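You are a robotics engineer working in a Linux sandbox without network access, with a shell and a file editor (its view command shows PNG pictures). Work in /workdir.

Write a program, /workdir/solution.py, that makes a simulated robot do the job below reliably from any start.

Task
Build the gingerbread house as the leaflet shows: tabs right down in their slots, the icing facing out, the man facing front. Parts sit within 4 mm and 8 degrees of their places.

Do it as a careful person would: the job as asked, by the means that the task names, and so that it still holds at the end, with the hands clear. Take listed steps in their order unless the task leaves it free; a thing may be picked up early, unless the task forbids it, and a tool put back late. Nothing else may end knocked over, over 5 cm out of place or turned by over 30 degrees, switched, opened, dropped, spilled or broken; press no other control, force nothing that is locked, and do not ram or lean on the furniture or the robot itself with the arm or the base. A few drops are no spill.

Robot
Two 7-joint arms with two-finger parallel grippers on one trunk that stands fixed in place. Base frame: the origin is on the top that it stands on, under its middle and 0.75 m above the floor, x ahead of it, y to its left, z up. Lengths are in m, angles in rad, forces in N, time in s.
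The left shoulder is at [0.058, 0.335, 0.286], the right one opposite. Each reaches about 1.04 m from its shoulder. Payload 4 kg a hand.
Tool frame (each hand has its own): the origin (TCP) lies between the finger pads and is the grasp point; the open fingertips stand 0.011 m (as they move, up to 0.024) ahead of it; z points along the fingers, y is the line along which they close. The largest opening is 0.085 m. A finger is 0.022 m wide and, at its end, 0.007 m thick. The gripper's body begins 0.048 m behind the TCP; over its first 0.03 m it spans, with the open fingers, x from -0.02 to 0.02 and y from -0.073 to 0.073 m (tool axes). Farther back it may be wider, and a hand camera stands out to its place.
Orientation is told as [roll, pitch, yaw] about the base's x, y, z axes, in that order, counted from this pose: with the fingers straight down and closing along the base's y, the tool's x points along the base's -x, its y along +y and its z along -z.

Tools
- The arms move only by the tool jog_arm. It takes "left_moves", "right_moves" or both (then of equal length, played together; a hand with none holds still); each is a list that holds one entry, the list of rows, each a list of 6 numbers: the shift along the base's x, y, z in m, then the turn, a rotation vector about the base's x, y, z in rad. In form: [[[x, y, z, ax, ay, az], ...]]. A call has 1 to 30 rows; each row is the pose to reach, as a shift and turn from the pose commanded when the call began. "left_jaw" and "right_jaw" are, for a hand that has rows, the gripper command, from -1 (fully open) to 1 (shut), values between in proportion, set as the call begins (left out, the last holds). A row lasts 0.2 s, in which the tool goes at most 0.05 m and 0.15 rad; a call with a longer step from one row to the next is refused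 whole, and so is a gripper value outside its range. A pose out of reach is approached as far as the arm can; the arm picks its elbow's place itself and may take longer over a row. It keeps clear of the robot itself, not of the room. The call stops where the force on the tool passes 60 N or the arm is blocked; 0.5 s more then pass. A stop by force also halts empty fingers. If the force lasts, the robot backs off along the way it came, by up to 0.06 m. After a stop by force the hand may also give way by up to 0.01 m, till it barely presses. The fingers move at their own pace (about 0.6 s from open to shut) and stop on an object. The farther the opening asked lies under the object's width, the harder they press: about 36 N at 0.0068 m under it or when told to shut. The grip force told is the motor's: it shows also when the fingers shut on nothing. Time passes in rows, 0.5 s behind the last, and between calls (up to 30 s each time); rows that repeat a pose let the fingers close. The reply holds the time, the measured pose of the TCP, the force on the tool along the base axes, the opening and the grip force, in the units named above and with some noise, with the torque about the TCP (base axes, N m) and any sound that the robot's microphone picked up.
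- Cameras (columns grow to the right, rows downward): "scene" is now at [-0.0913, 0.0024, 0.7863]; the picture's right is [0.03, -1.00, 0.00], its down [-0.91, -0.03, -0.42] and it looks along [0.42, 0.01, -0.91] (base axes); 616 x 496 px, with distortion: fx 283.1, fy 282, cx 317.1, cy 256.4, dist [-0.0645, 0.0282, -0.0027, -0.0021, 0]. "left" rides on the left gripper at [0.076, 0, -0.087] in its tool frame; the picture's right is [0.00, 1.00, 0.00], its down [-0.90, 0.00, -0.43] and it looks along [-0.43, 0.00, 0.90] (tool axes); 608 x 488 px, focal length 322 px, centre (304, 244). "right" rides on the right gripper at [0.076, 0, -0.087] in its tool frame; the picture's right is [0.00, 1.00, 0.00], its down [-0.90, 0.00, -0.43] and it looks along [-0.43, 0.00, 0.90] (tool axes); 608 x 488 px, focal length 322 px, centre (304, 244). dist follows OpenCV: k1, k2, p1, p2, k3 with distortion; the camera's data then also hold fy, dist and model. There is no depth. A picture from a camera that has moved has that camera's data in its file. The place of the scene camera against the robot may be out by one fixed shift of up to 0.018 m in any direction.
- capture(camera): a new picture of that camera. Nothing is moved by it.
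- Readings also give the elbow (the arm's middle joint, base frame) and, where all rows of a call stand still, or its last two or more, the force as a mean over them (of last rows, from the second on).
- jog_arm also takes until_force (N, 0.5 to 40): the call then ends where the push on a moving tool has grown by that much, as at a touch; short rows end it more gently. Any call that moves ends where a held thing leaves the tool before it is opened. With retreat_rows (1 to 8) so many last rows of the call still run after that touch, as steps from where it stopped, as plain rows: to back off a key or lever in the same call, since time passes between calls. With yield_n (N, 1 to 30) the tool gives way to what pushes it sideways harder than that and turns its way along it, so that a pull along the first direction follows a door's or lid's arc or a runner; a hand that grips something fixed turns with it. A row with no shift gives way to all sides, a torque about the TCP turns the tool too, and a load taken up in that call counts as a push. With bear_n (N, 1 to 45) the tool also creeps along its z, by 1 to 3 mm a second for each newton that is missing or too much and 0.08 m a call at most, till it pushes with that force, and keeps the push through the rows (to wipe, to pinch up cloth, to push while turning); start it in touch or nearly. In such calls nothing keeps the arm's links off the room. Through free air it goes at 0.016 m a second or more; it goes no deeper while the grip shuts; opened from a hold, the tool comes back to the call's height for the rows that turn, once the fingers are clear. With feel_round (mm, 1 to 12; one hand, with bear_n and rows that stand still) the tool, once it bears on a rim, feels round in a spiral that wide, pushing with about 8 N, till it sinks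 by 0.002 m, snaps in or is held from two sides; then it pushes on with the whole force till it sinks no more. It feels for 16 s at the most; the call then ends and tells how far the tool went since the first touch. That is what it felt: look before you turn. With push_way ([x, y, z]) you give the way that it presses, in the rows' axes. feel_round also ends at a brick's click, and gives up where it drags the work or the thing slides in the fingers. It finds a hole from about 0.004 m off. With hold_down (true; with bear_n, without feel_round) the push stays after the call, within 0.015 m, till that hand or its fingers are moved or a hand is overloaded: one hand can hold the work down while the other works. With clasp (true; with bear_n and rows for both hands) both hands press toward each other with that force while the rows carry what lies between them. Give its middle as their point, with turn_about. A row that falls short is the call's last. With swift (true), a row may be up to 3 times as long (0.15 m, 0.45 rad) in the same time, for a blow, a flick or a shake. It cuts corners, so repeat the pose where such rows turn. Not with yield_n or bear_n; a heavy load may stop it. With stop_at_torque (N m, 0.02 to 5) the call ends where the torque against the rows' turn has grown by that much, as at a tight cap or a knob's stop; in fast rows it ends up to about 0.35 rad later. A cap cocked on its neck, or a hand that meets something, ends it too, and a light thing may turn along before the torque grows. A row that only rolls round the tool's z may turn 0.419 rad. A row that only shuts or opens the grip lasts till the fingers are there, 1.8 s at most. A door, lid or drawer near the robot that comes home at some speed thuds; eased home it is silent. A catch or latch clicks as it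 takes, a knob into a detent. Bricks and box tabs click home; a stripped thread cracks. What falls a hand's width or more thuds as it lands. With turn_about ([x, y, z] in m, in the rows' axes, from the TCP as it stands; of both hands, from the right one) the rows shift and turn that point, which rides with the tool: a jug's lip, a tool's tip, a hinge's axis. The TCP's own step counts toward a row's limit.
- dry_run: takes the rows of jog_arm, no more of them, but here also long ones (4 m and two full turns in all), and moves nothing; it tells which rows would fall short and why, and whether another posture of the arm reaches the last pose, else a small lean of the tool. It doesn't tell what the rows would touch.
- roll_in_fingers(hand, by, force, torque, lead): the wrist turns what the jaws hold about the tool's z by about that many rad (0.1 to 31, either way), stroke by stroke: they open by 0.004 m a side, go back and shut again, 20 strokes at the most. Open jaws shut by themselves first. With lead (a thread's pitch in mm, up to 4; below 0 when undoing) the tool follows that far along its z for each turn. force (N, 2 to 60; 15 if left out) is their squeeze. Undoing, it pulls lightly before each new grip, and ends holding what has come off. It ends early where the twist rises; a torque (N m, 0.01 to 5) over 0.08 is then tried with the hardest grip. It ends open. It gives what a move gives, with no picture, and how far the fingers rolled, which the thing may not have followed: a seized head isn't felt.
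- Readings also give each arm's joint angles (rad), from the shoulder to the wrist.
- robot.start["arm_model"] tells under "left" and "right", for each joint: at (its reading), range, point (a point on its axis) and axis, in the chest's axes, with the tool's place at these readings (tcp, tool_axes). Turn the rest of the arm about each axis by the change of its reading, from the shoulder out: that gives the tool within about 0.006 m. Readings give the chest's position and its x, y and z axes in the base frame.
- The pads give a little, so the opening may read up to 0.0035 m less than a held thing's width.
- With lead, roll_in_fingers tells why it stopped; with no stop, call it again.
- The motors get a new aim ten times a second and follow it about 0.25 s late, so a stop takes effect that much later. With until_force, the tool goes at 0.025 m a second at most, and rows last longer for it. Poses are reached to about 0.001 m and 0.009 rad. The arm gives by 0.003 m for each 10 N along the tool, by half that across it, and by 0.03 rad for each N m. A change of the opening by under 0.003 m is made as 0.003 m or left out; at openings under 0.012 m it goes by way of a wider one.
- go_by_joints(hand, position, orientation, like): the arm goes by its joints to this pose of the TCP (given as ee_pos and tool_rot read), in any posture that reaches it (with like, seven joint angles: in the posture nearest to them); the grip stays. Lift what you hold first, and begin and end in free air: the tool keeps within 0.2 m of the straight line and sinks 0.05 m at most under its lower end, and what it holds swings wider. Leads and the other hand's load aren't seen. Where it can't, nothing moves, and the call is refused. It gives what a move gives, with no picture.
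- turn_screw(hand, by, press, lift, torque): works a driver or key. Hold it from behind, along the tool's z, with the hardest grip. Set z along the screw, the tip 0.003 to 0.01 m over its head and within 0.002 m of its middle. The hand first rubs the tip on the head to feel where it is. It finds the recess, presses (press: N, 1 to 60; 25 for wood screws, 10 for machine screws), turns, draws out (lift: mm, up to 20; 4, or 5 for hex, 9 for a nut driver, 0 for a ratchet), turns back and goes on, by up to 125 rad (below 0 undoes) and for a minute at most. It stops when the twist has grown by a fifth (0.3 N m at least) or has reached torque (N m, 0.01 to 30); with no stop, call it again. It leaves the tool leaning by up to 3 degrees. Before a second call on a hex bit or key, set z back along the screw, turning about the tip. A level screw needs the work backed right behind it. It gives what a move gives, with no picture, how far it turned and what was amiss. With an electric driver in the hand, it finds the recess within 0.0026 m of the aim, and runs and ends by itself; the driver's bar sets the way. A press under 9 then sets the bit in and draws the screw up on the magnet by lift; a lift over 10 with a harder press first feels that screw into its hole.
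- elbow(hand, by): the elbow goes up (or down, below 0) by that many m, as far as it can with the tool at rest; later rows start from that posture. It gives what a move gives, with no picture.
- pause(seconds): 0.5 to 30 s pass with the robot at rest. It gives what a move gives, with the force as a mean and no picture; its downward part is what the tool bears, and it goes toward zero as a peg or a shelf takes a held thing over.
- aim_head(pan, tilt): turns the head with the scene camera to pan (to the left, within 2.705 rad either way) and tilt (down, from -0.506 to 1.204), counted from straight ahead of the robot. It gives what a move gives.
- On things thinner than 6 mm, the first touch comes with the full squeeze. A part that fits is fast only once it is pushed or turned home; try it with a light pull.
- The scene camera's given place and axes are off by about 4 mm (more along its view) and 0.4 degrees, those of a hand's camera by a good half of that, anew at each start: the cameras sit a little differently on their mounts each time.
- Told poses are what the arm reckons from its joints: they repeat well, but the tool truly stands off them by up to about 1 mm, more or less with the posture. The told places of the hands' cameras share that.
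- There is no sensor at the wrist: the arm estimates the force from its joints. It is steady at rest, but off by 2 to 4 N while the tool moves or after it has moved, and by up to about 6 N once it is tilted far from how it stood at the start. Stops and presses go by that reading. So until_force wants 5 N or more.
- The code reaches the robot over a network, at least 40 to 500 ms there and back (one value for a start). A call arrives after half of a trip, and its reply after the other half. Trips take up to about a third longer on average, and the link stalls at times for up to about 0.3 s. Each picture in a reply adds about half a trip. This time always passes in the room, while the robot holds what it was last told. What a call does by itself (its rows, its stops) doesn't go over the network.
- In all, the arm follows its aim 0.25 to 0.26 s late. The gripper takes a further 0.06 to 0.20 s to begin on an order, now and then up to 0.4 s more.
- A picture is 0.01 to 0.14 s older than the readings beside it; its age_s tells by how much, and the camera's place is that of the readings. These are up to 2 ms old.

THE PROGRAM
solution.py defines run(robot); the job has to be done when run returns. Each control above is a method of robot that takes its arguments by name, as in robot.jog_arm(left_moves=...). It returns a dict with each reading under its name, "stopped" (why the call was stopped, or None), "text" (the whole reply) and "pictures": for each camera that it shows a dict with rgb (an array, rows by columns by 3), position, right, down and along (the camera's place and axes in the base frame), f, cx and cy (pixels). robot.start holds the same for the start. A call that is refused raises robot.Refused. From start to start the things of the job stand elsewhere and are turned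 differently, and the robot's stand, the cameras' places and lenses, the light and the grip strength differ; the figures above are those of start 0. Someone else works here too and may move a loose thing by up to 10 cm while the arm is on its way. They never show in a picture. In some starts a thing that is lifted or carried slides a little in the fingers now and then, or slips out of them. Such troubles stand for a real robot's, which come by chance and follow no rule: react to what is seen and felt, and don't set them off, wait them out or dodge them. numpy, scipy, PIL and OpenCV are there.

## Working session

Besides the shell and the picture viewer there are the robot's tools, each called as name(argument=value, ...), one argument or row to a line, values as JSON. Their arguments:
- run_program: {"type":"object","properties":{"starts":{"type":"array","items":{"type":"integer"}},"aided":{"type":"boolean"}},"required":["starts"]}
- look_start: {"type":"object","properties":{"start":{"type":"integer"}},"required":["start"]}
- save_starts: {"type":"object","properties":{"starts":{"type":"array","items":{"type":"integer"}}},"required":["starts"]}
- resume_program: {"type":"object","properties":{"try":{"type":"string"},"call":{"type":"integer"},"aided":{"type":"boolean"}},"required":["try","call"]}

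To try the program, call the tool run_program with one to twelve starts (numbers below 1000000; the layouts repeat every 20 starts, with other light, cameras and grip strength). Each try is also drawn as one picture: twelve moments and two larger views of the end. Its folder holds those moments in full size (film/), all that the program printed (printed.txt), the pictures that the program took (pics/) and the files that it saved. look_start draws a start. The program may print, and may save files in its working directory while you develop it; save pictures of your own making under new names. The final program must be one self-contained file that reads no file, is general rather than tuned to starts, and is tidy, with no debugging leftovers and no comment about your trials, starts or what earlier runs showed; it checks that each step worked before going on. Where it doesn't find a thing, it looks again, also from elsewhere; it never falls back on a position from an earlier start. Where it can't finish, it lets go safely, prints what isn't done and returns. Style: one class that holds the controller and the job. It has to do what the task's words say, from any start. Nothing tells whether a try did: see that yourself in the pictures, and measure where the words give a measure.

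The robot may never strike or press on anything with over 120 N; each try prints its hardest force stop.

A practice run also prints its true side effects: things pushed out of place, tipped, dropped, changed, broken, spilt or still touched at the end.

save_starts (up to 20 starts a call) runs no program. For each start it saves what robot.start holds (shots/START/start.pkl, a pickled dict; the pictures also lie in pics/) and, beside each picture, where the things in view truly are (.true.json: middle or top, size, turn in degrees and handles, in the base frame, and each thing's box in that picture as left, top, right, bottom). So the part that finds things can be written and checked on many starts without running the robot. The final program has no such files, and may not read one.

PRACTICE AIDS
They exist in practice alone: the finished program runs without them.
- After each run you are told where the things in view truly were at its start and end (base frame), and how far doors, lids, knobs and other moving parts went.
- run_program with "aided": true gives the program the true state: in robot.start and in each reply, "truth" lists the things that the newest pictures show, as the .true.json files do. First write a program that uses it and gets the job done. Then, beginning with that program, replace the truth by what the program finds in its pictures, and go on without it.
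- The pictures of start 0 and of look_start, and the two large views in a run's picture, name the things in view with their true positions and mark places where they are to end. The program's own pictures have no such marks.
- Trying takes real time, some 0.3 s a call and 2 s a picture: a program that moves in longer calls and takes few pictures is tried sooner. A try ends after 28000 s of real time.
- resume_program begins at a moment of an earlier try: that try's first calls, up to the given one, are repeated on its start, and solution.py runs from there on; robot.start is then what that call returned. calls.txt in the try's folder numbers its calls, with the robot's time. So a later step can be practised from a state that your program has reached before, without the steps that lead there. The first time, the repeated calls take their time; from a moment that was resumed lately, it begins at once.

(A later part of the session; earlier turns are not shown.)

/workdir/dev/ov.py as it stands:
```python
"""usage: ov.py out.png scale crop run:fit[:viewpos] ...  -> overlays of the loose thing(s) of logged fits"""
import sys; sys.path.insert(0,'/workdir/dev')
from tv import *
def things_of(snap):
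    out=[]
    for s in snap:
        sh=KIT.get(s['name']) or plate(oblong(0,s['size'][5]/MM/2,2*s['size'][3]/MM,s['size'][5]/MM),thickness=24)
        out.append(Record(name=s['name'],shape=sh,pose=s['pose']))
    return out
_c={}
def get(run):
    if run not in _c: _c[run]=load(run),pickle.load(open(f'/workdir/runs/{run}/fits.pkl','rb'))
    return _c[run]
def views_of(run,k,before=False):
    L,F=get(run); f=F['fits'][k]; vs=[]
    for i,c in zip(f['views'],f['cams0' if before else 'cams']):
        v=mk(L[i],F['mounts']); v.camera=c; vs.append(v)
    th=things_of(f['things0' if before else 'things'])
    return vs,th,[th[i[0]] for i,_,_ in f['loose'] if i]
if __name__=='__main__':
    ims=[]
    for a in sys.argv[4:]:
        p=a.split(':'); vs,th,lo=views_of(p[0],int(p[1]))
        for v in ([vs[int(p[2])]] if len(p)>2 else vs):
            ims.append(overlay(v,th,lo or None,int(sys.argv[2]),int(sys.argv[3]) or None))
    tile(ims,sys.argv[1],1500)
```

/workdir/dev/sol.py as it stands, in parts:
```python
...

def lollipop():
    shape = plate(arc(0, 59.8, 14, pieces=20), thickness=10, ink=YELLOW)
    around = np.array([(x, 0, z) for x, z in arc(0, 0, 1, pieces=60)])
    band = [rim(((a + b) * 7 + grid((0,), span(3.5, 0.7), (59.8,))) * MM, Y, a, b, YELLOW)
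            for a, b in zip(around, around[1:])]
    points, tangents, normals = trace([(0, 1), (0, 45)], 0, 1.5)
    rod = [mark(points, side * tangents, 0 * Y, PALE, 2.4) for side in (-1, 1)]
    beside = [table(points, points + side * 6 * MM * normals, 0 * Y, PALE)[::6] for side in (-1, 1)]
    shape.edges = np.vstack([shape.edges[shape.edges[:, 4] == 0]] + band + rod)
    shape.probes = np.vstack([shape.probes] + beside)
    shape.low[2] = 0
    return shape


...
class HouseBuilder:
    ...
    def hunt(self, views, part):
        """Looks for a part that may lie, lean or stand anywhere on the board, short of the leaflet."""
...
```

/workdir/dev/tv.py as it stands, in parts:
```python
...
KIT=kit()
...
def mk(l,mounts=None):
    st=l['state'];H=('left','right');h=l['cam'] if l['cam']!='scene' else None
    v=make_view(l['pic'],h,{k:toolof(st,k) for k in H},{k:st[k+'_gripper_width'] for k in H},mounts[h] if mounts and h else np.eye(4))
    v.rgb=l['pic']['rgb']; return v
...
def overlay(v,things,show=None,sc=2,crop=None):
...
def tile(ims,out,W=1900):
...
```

```bash
cd /workdir
for r in 152 155 156; do echo == $r; grep -n "PIN\|EDGES\|!!!\|GRIP.*lollipop\|=====.*lolli\|DRAG\|NOPLAN" runs/021_start$r/detail.txt | sed 's/array//g;s/TRUE.*//;s/  */ /g;s/lollipop//' | cut -c1-110 | head -48; done
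```

```text
== 152
313:=====  call 196
322:GRIP  left 9.6/3.8
324:!!! FORCED DROP  4 11
329:!!! : it has slipped out of the fingers
376:PIN 0  m 0.60/561 (([138., -9., -2.]), 'up', ([-0.54, -0.83, 0.14])) 
377:EDGES  right [ 0. 0. 28.] offers True gap 0.5 cost 3.3
387:GRIP  right 3.9/30.4
400:PIN 1  m 0.45/10 False 
452:PIN 2  m 0.36/161 (([ 82., -142., -8.]), 'up', ([ 0.24, 0.97, -0.02])) 
453:EDGES  right [ 0. 0. 18.] offers True gap 6.3 cost 1.7
463:GRIP  right 3.6/30.3
478:PIN 3  m 0.27/14 False 
530:PIN 4  m 0.32/145 (([ 81., -141., -8.]), 'up', ([-0.26, -0.97, -0.03])) 
531:EDGES  right [0. 0. 8.] offers True gap 7.2 cost 1.7
541:GRIP  right 3.6/8.1
554:PIN 5  m 0.25/2 False 
606:PIN 6  m 0.47/197 (([ 40., -140., -4.]), 'up', ([0.53, 0.85, 0.04])) 
607:EDGES  right [ 0. 0. 28.] offers True gap 8.5 cost 4.2
613:!!! : it does not lie where it was seen
660:PIN 7  m 0.45/186 (([ 40., -140., -3.]), 'up', ([-0.54, -0.84, 0.04])) 
661:EDGES  right [ 0. 0. 28.] offers True gap 8.8 cost 4.1
667:!!! : it does not lie where it was seen
714:PIN 8  m 0.53/224 (([ 40., -140., -3.]), 'up', ([0.59, 0.81, 0.06])) 
715:EDGES  right [ 0. 0. 28.] offers True gap 8.3 cost 4.2
721:!!! : it does not lie where it was seen
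768:PIN 9  m 0.39/161 (([ 40., -137., -8.]), 'up', ([-0.5 , -0.85, -0.14])) 
769:EDGES  right [ 0. 0. 28.] offers True gap 9.1 cost 4.1
779:GRIP  right 3.6/30.1
796:PIN 10  m 0.50/6 False 
848:PIN 11  m 0.34/152 (([ 81., -143., -9.]), 'up', ([-0.44, -0.9 , -0.06])) 
849:EDGES  right [ 0. 0. 18.] offers True gap 6.7 cost 4.6
859:GRIP  right 3.6/30.6
872:PIN 12  m 0.18/6 False 
924:PIN 13  m 0.34/154 (([ 68., -142., -9.]), 'up', ([-0.44, -0.89, -0.05])) 
925:EDGES  right [0. 0. 8.] offers True gap 7.1 cost 4.8
935:GRIP  right 3.6/6.5
946:PIN 14  m 0.12/1 False 
998:PIN 15  m 0.36/157 (([ 78., -160., -8.]), 'up', ([ 0.38, 0.93, -0.03])) 
999:EDGES  right [ 0. 0. 28.] offers True gap 6.5 cost 7.4
1009:GRIP  right 3.6/6.9
1021:PIN 16  m 0.50/9 False 
1073:PIN 17  m 0.35/158 (([ 85., -141., -7.]), 'up', ([-0.37, -0.93, -0.03])) 
1074:EDGES  right [ 0. 0. 18.] offers True gap 7.2 cost 7.5
1086:GRIP  right 4.5/0.0 3.6/30.1
1101:PIN 18  m 0.28/17 False 
1153:PIN 19  m 0.46/138 (([-115., -162., -9.]), 'up', ([ 0.44, 0.89, -0.07])) 
1154:EDGES  right [0. 0. 8.] offers True gap 7.2 cost 7.7
1164:GRIP  right 3.6/8.1
== 155
201:!!! roof: it has slipped out of the fingers
228:PIN 0 roof m 0.77/1268 (([-380., 25., 31.]), 'up', ([0.08, 0.01, 1. ])) 
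340:=====  call 206
349:GRIP  left 9.9/2.2
351:!!! FORCED DROP  1 11
356:!!! : it has slipped out of the fingers
403:PIN 1  m 0.68/350 (([223., -97., -0.]), 'up', ([-0.98, -0.01, 0.18])) 
404:NOEDGES
405:DRAG 
456:PIN 2  m 0.61/265 (([224., -98., -1.]), 'up', ([ 1. , 0.02, -0.04])) 
457:NOEDGES
458:DRAG 
509:PIN 3  m 0.56/430 (([218., -77., -8.]), 'up', ([-0.01, 1. , -0.03])) 
510:EDGES  left [ 0. 0. 28.] offers False gap 5.6 cost 7.3
520:GRIP  left 4.8/5.9
571:PIN 4  m 0.31/110 (([ 142., -158., -12.]), 'up', ([-0.67, 0.73, -0.15])) 
572:NOEDGES
573:DRAG 
624:PIN 5  m 0.38/109 (([ 130., -191., -9.]), 'up', ([-0.08, 0.76, 0.64])) 
625:NOPLAN 
626:NOEDGES
627:DRAG 
678:PIN 6  m 0.56/203 (([ 133., -199., -8.]), 'up', ([-0. , -1. , -0.01])) 
679:EDGES  right [0. 0. 8.] offers True gap 5.8 cost 2.1
689:GRIP  right 4.4/21.3
721:PIN 7  m 0.61/60 (([ -15., -118., 240.]), 'up', ([-0.02, -0.01, 1. ])) 
722:!!! : it does not stay where it was seen
778:PIN 8  m 0.40/155 (([ 143., -159., -7.]), 'up', ([-0.16, -0.99, 0.01])) 
779:EDGES  right [ 0. 0. 18.] offers True gap 5.8 cost 2.3
789:GRIP  right 4.4/21.4
821:PIN 9  m 0.52/37 (([ -13., -117., 229.]), 'up', ([ 0.04, -0.14, 0.99])) 
853:PIN 10  m 0.50/65 (([ -11., -120., 231.]), 'up', ([-0.07, 0.07, 1. ])) 
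909:PIN 11  m 0.50/345 (([-175., 20., -7.]), 'up', ([ 0.12, 0.99, -0.02])) 
910:EDGES  right [ 0. 0. 28.] offers True gap 7.1 cost 4.5
920:GRIP  right 4.4/21.1
952:PIN 12  m 0.43/33 (([ -16., -123., 220.]), 'up', ([-0.02, 0.11, 0.99])) 
984:PIN 13  m 0.57/42 (([ -15., -122., 221.]), 'up', ([ 0.01, -0.05, 1. ])) 
1040:PIN 14  m 0.49/303 (([-197., 21., -7.]), 'up', ([-0.05, -1. , -0.01])) 
1041:EDGES  right [ 0. 0. 18.] offers True gap 6.9 cost 4.7
1051:GRIP  right 4.4/21.3
1083:PIN 15  m 0.49/37 (([ -21., -124., 232.]), 'up', ([0.08, 0.06, 0.99])) 
1084:!!! : it does not stay where it was seen
1092:GRIP  left 10.3/4.3
1145:=====  call 502
1160:GRIP  left 9.9/1.5 9.9/0.6 9.9/0.5 9.7/3.4
1162:!!! FORCED DROP  7 17
1167:!!! : it has slipped out of the fingers
1214:PIN 16  m 0.49/417 (([142., -29., -8.]), 'up', ([ 0.05, 1. , -0.03])) 
== 156
303:=====  call 186
316:GRIP  left 10.1/0.1 10.1/0.0 9.6/3.5
318:!!! FORCED DROP  10 11
323:!!! : it has slipped out of the fingers
369:PIN 0  m 0.52/273 (([108., 33., 48.]), 'up', ([0.1 , 0.04, 0.99])) 
382:GRIP  left 10.1/0.2 10.1/0.2 9.6/2.8
417:!!! : it is not in the hand
459:PIN 1  m 0.51/275 (([101., 36., 49.]), 'up', ([ 0.33, -0.08, 0.94])) 
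468:GRIP  left 10.1/2.6
541:=====  call 287
556:GRIP  left 10.1/1.8 10.1/0.1 10.1/0.1 9.6/2.8
558:!!! FORCED DROP  16 17
563:!!! : it has slipped out of the fingers
607:PIN 2  m 0.50/318 (([-124., 27., 50.]), 'up', ([ 0.43, -0.12, 0.9 ])) 
616:GRIP  left 10.8/2.3
618:!!! : it has slipped out of the fingers
664:PIN 3  m 0.68/483 (([-182., -8., -9.]), 'up', ([-0.02, -1. , -0.07])) 
665:EDGES  right [0. 0. 8.] offers True gap 7.1 cost 2.0
675:GRIP  right 4.8/19.3
691:PIN 4  m 0.12/2 False 
743:PIN 5  m 0.62/188 (([ -99., -159., -9.]), 'up', ([ 0.02, 1. , -0.02])) 
744:EDGES  right [ 0. 0. 28.] offers True gap 5.0 cost 1.7
754:GRIP  right 4.8/5.4
768:PIN 6  m 0.64/14 False 
820:PIN 7  m 0.58/170 (([-120., -159., -9.]), 'up', ([-0.05, -1. , -0.03])) 
821:EDGES  right [ 0. 0. 18.] offers True gap 4.9 cost 1.9
831:GRIP  right 4.8/4.2
849:PIN 8  m 0.30/6 False 
901:PIN 9  m 0.55/161 (([-119., -160., -8.]), 'up', ([-0.08, -1. , -0.01])) 
902:EDGES  right [ 0. 0. 28.] offers True gap 5.4 cost 4.6
912:GRIP  right 4.8/18.5
926:PIN 10  m 0.55/12 False 
978:PIN 11  m 0.55/243 (([ 78., -140., -7.]), 'up', ([ 0.14, 0.99, -0.02])) 
979:EDGES  right [ 0. 0. 18.] offers True gap 6.7 cost 4.6
989:GRIP  right 4.8/4.4
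1007:PIN 12  m 0.26/10 False 
1059:PIN 13  m 0.46/201 (([ 83., -140., -8.]), 'up', ([ 0.13, 0.99, -0.02])) 
1060:EDGES  right [0. 0. 8.] offers True gap 6.2 cost 4.9
1070:GRIP  right 4.8/4.6
1081:PIN 14  m 0.00/0 False 
1087:!!! : it does not stay where it was seen
1134:PIN 15  m 0.56/260 (([ 66., -139., -4.]), 'up', ([0.37, 0.92, 0.09])) 
1135:EDGES  right [ 0. 0. 28.] offers True gap 6.2 cost 7.5
1145:GRIP  right 4.8/4.5
1158:PIN 16  m 0.38/10 False 
1210:PIN 17  m 0.54/255 (([ 61., -140., -3.]), 'up', ([-0.39, -0.92, 0.1 ])) 
1211:EDGES  right [ 0. 0. 18.] offers True gap 5.4 cost 7.8
1221:GRIP  right 4.8/5.5
```

```bash
cd /workdir; cat > dev/hv.py <<'E'
"""hv.py out scale run:hunt[:viewpos,...] -> pictures of a logged pin_down with its first seed drawn"""
import sys; sys.path.insert(0,'/workdir/dev')
from ov import *
ims=[]
for a in sys.argv[3:]:
    p=a.split(':'); L,F=get(p[0]); h=F['hunts'][int(p[1])]; th=things_of(h['things']); part=Record(name=h['name'],shape=KIT[h['name']],pose=h['seeds'][0])
    for k in (map(int,p[2].split(',')) if len(p)>2 else range(len(h['views']))):
        v=mk(L[h['views'][k]],F['mounts']); v.camera=h['cams'][k]
        ims.append(cv2.resize(overlay(v,th+[part],[part],1,None),None,fx=float(sys.argv[2]),fy=float(sys.argv[2])))
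tile(ims,sys.argv[1],1500)
E
python3 dev/hv.py /tmp/a.png 0.6 021_start152:1 021_start152:3 021_start156:4 021_start156:6 021_start155:7 021_start155:9; sed -n 722,735p runs/021_start155/detail.txt | cut -c1-200;  sed -n 1083,1100p runs/021_start155/detail.txt | cut -c1-200
```

```text
!!! lollipop: it does not stay where it was seen
plan lollipop [ 0.   0.  82.5  0.   0.   0. ] gaps [39.57 22.5 ]
356 774.5 jog 16 l [ -16.5 -117.5  317.3] F [0.4, 0.3, 0.9] w 0.0205 0.1  jL [ 0.5  0.6 -0.2  0.8  0.2  1.7 -0.9] jR [-0.6  1.4 -1.1  1.6 -0.5  0.9  2.2]
  fit 411 [141] lollipop m 0.00/0 moved [ 0.  0.  0.  0. -0.  0.] at [ -13.69 -118.87  179.99   -1.48    0.03  143.37]
  fit 412 [141] lollipop m 0.47/16 moved [-0.03  6.18  0.   -0.13 -0.    1.44] at [ -17.35 -123.85  179.96   -1.53   -0.12  144.81]
358 779.5 jog 13 l [379.7 120.1 299.8] F [0.9, -0.2, 0.8] w 0.0851 0.0  jL [-0.3  0.7 -0.4  0.8  0.2  1.7  0.9] jR [-0.6  1.4 -1.1  1.6 -0.5  0.9  2.2]
359 784.4 jog 19 r [  90.3 -160.2   59.2] F [-0.3, 0.5, 1.4] w 0.0044 20.6  jL [-0.3  0.7 -0.4  0.8  0.2  1.7  0.9] jR [ 0.6  1.1 -0.   0.8  0.   1.3  0.2]
360 787.2 jog 7 rU [  90.6 -159.7   14. ] F [-1.0, 1.3, 3.9] w 0.0044 20.9 
361 788.5 jog 1 r [  90.7 -159.7   14.3] F [-1.0, 1.4, 4.0] w 0.0147 0.0 
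362 790.5 jog 6 r [  91.  -159.6   84. ] F [-1.4, 0.5, 1.3] w 0.0147 0.1 
363 795.9 jog 16 r [-259.  -499.5  250.4] F [-1.3, 0.8, 1.4] w 0.0851 0.0  jL [-0.3  0.7 -0.4  0.8  0.2  1.7  0.9] jR [-0.   0.7  0.4  1.1 -0.2  1.5 -0.6]
364 799.4 jog 13 l [-70.   50.1 199.7] F [1.2, -0.6, 0.3] w 0.0851 0.0  jL [ 0.7  0.4 -0.5  1.8  0.6  1.2 -0.7] jR [-0.   0.7  0.4  1.1 -0.2  1.5 -0.6]
366 802.8 jog 10 l [110.3  40.1 200. ] F [-0.6, -0.1, -1.6] w 0.0851 0.0  jL [-0.3  0.8 -0.7  1.3 -0.   1.5  0.5] jR [-0.   0.7  0.4  1.1 -0.2  1.5 -0.6]
368 806.0 jog 9 l [270.2 -60.5 169.8] F [-0.1, -0.7, 0.3] w 0.0851 0.0 
PIN 15 lollipop m 0.49/37 (array([ -21., -124.,  232.]), 'up', array([0.08, 0.06, 0.99])) TRUE? [] 0.9
!!! lollipop: it does not stay where it was seen
plan lollipop [  0.    0.   82.5   0.    0.  180. ] gaps [12.94 24.41]
477 1074.8 jog 16 l [ -29.2 -123.4  308.6] F [0.7, -0.1, -0.4] w 0.02 0.0  jL [ 0.5  0.7 -0.5  0.8  0.4  1.7 -1. ] jR [-0.6  1.4 -1.1  1.6 -0.5  0.9  2.2]
  fit 680 [187] lollipop m 0.81/30 moved [ 2.5   1.93 -0.01 -0.07  0.17 -0.26] at [ -11.55 -123.47  173.08    1.9    -5.41  -35.43]
  fit 681 [187] lollipop m 0.81/30 moved [ 2.5   1.93 -0.01 -0.07  0.17 -0.26] at [ -11.55 -123.48  173.08    1.9    -5.41  -35.43]
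plan lollipop [  0.    0.   82.5   0.    0.  180. ] gaps [15.43 24.41]
479 1078.5 jog 8 lU [ -19.6 -123.8  255.1] F [0.3, 0.5, 0.1] w 0.02 0.0 
480 1079.9 jog 2 l [ -19.9 -123.8  255.4] F [0.2, 0.3, -0.1] w 0.0103 4.3 
GRIP lollipop left 10.3/4.3
481 1081.2 jog 1 r [ -30.6 -140.2  190.3] F [-2.9, 0.9, 1.0] w 0.0168 0.0 
482 1083.2 jog 5 r [ -64.9 -189.   190.4] F [-2.3, 2.5, 0.5] w 0.0168 0.1 
483 1084.7 jog 3 l [ -20.1 -123.9  275.1] F [0.1, 2.3, -0.2] w 0.0097 3.3 
484 1091.5 jog 30 r [-260.2 -500.4  281.2] F [-1.9, 0.7, 2.4] w 0.0851 0.0  jL [ 0.5  0.7 -0.5  1.   0.4  1.6 -1.1] jR [-0.2  0.6 -0.   1.   0.   1.5 -0.8]
485 1092.6 jog 1 r [-259.6 -500.4  250. ] F [-0.8, 1.2, 2.3] w 0.0851 0.0 
486 1096.8 jog 13 l [102.8  30.   90.7] F [-1.0, 1.0, 0.6] w 0.0097 2.9  jL [ 0.1  0.6 -0.4  1.7  0.3  0.8 -1.4] jR [ 0.4  1.1 -0.2  0.7 -0.4  1.5 -1.5]
  cams 682 g 0.83 [-0.15  0.33 -0.15 -0.02 -0.01  0.01] [ 0.42  0.04  0.42  0.01  0.02 -0.01]
  fit 683 [188, 189] lollipop m 0.17/21 moved [-0.85  0.25 -0.27  0.11  0.15 -0.  ] off [-1.19 -0.27 17.94 -0.04  0.19  0.02]
```

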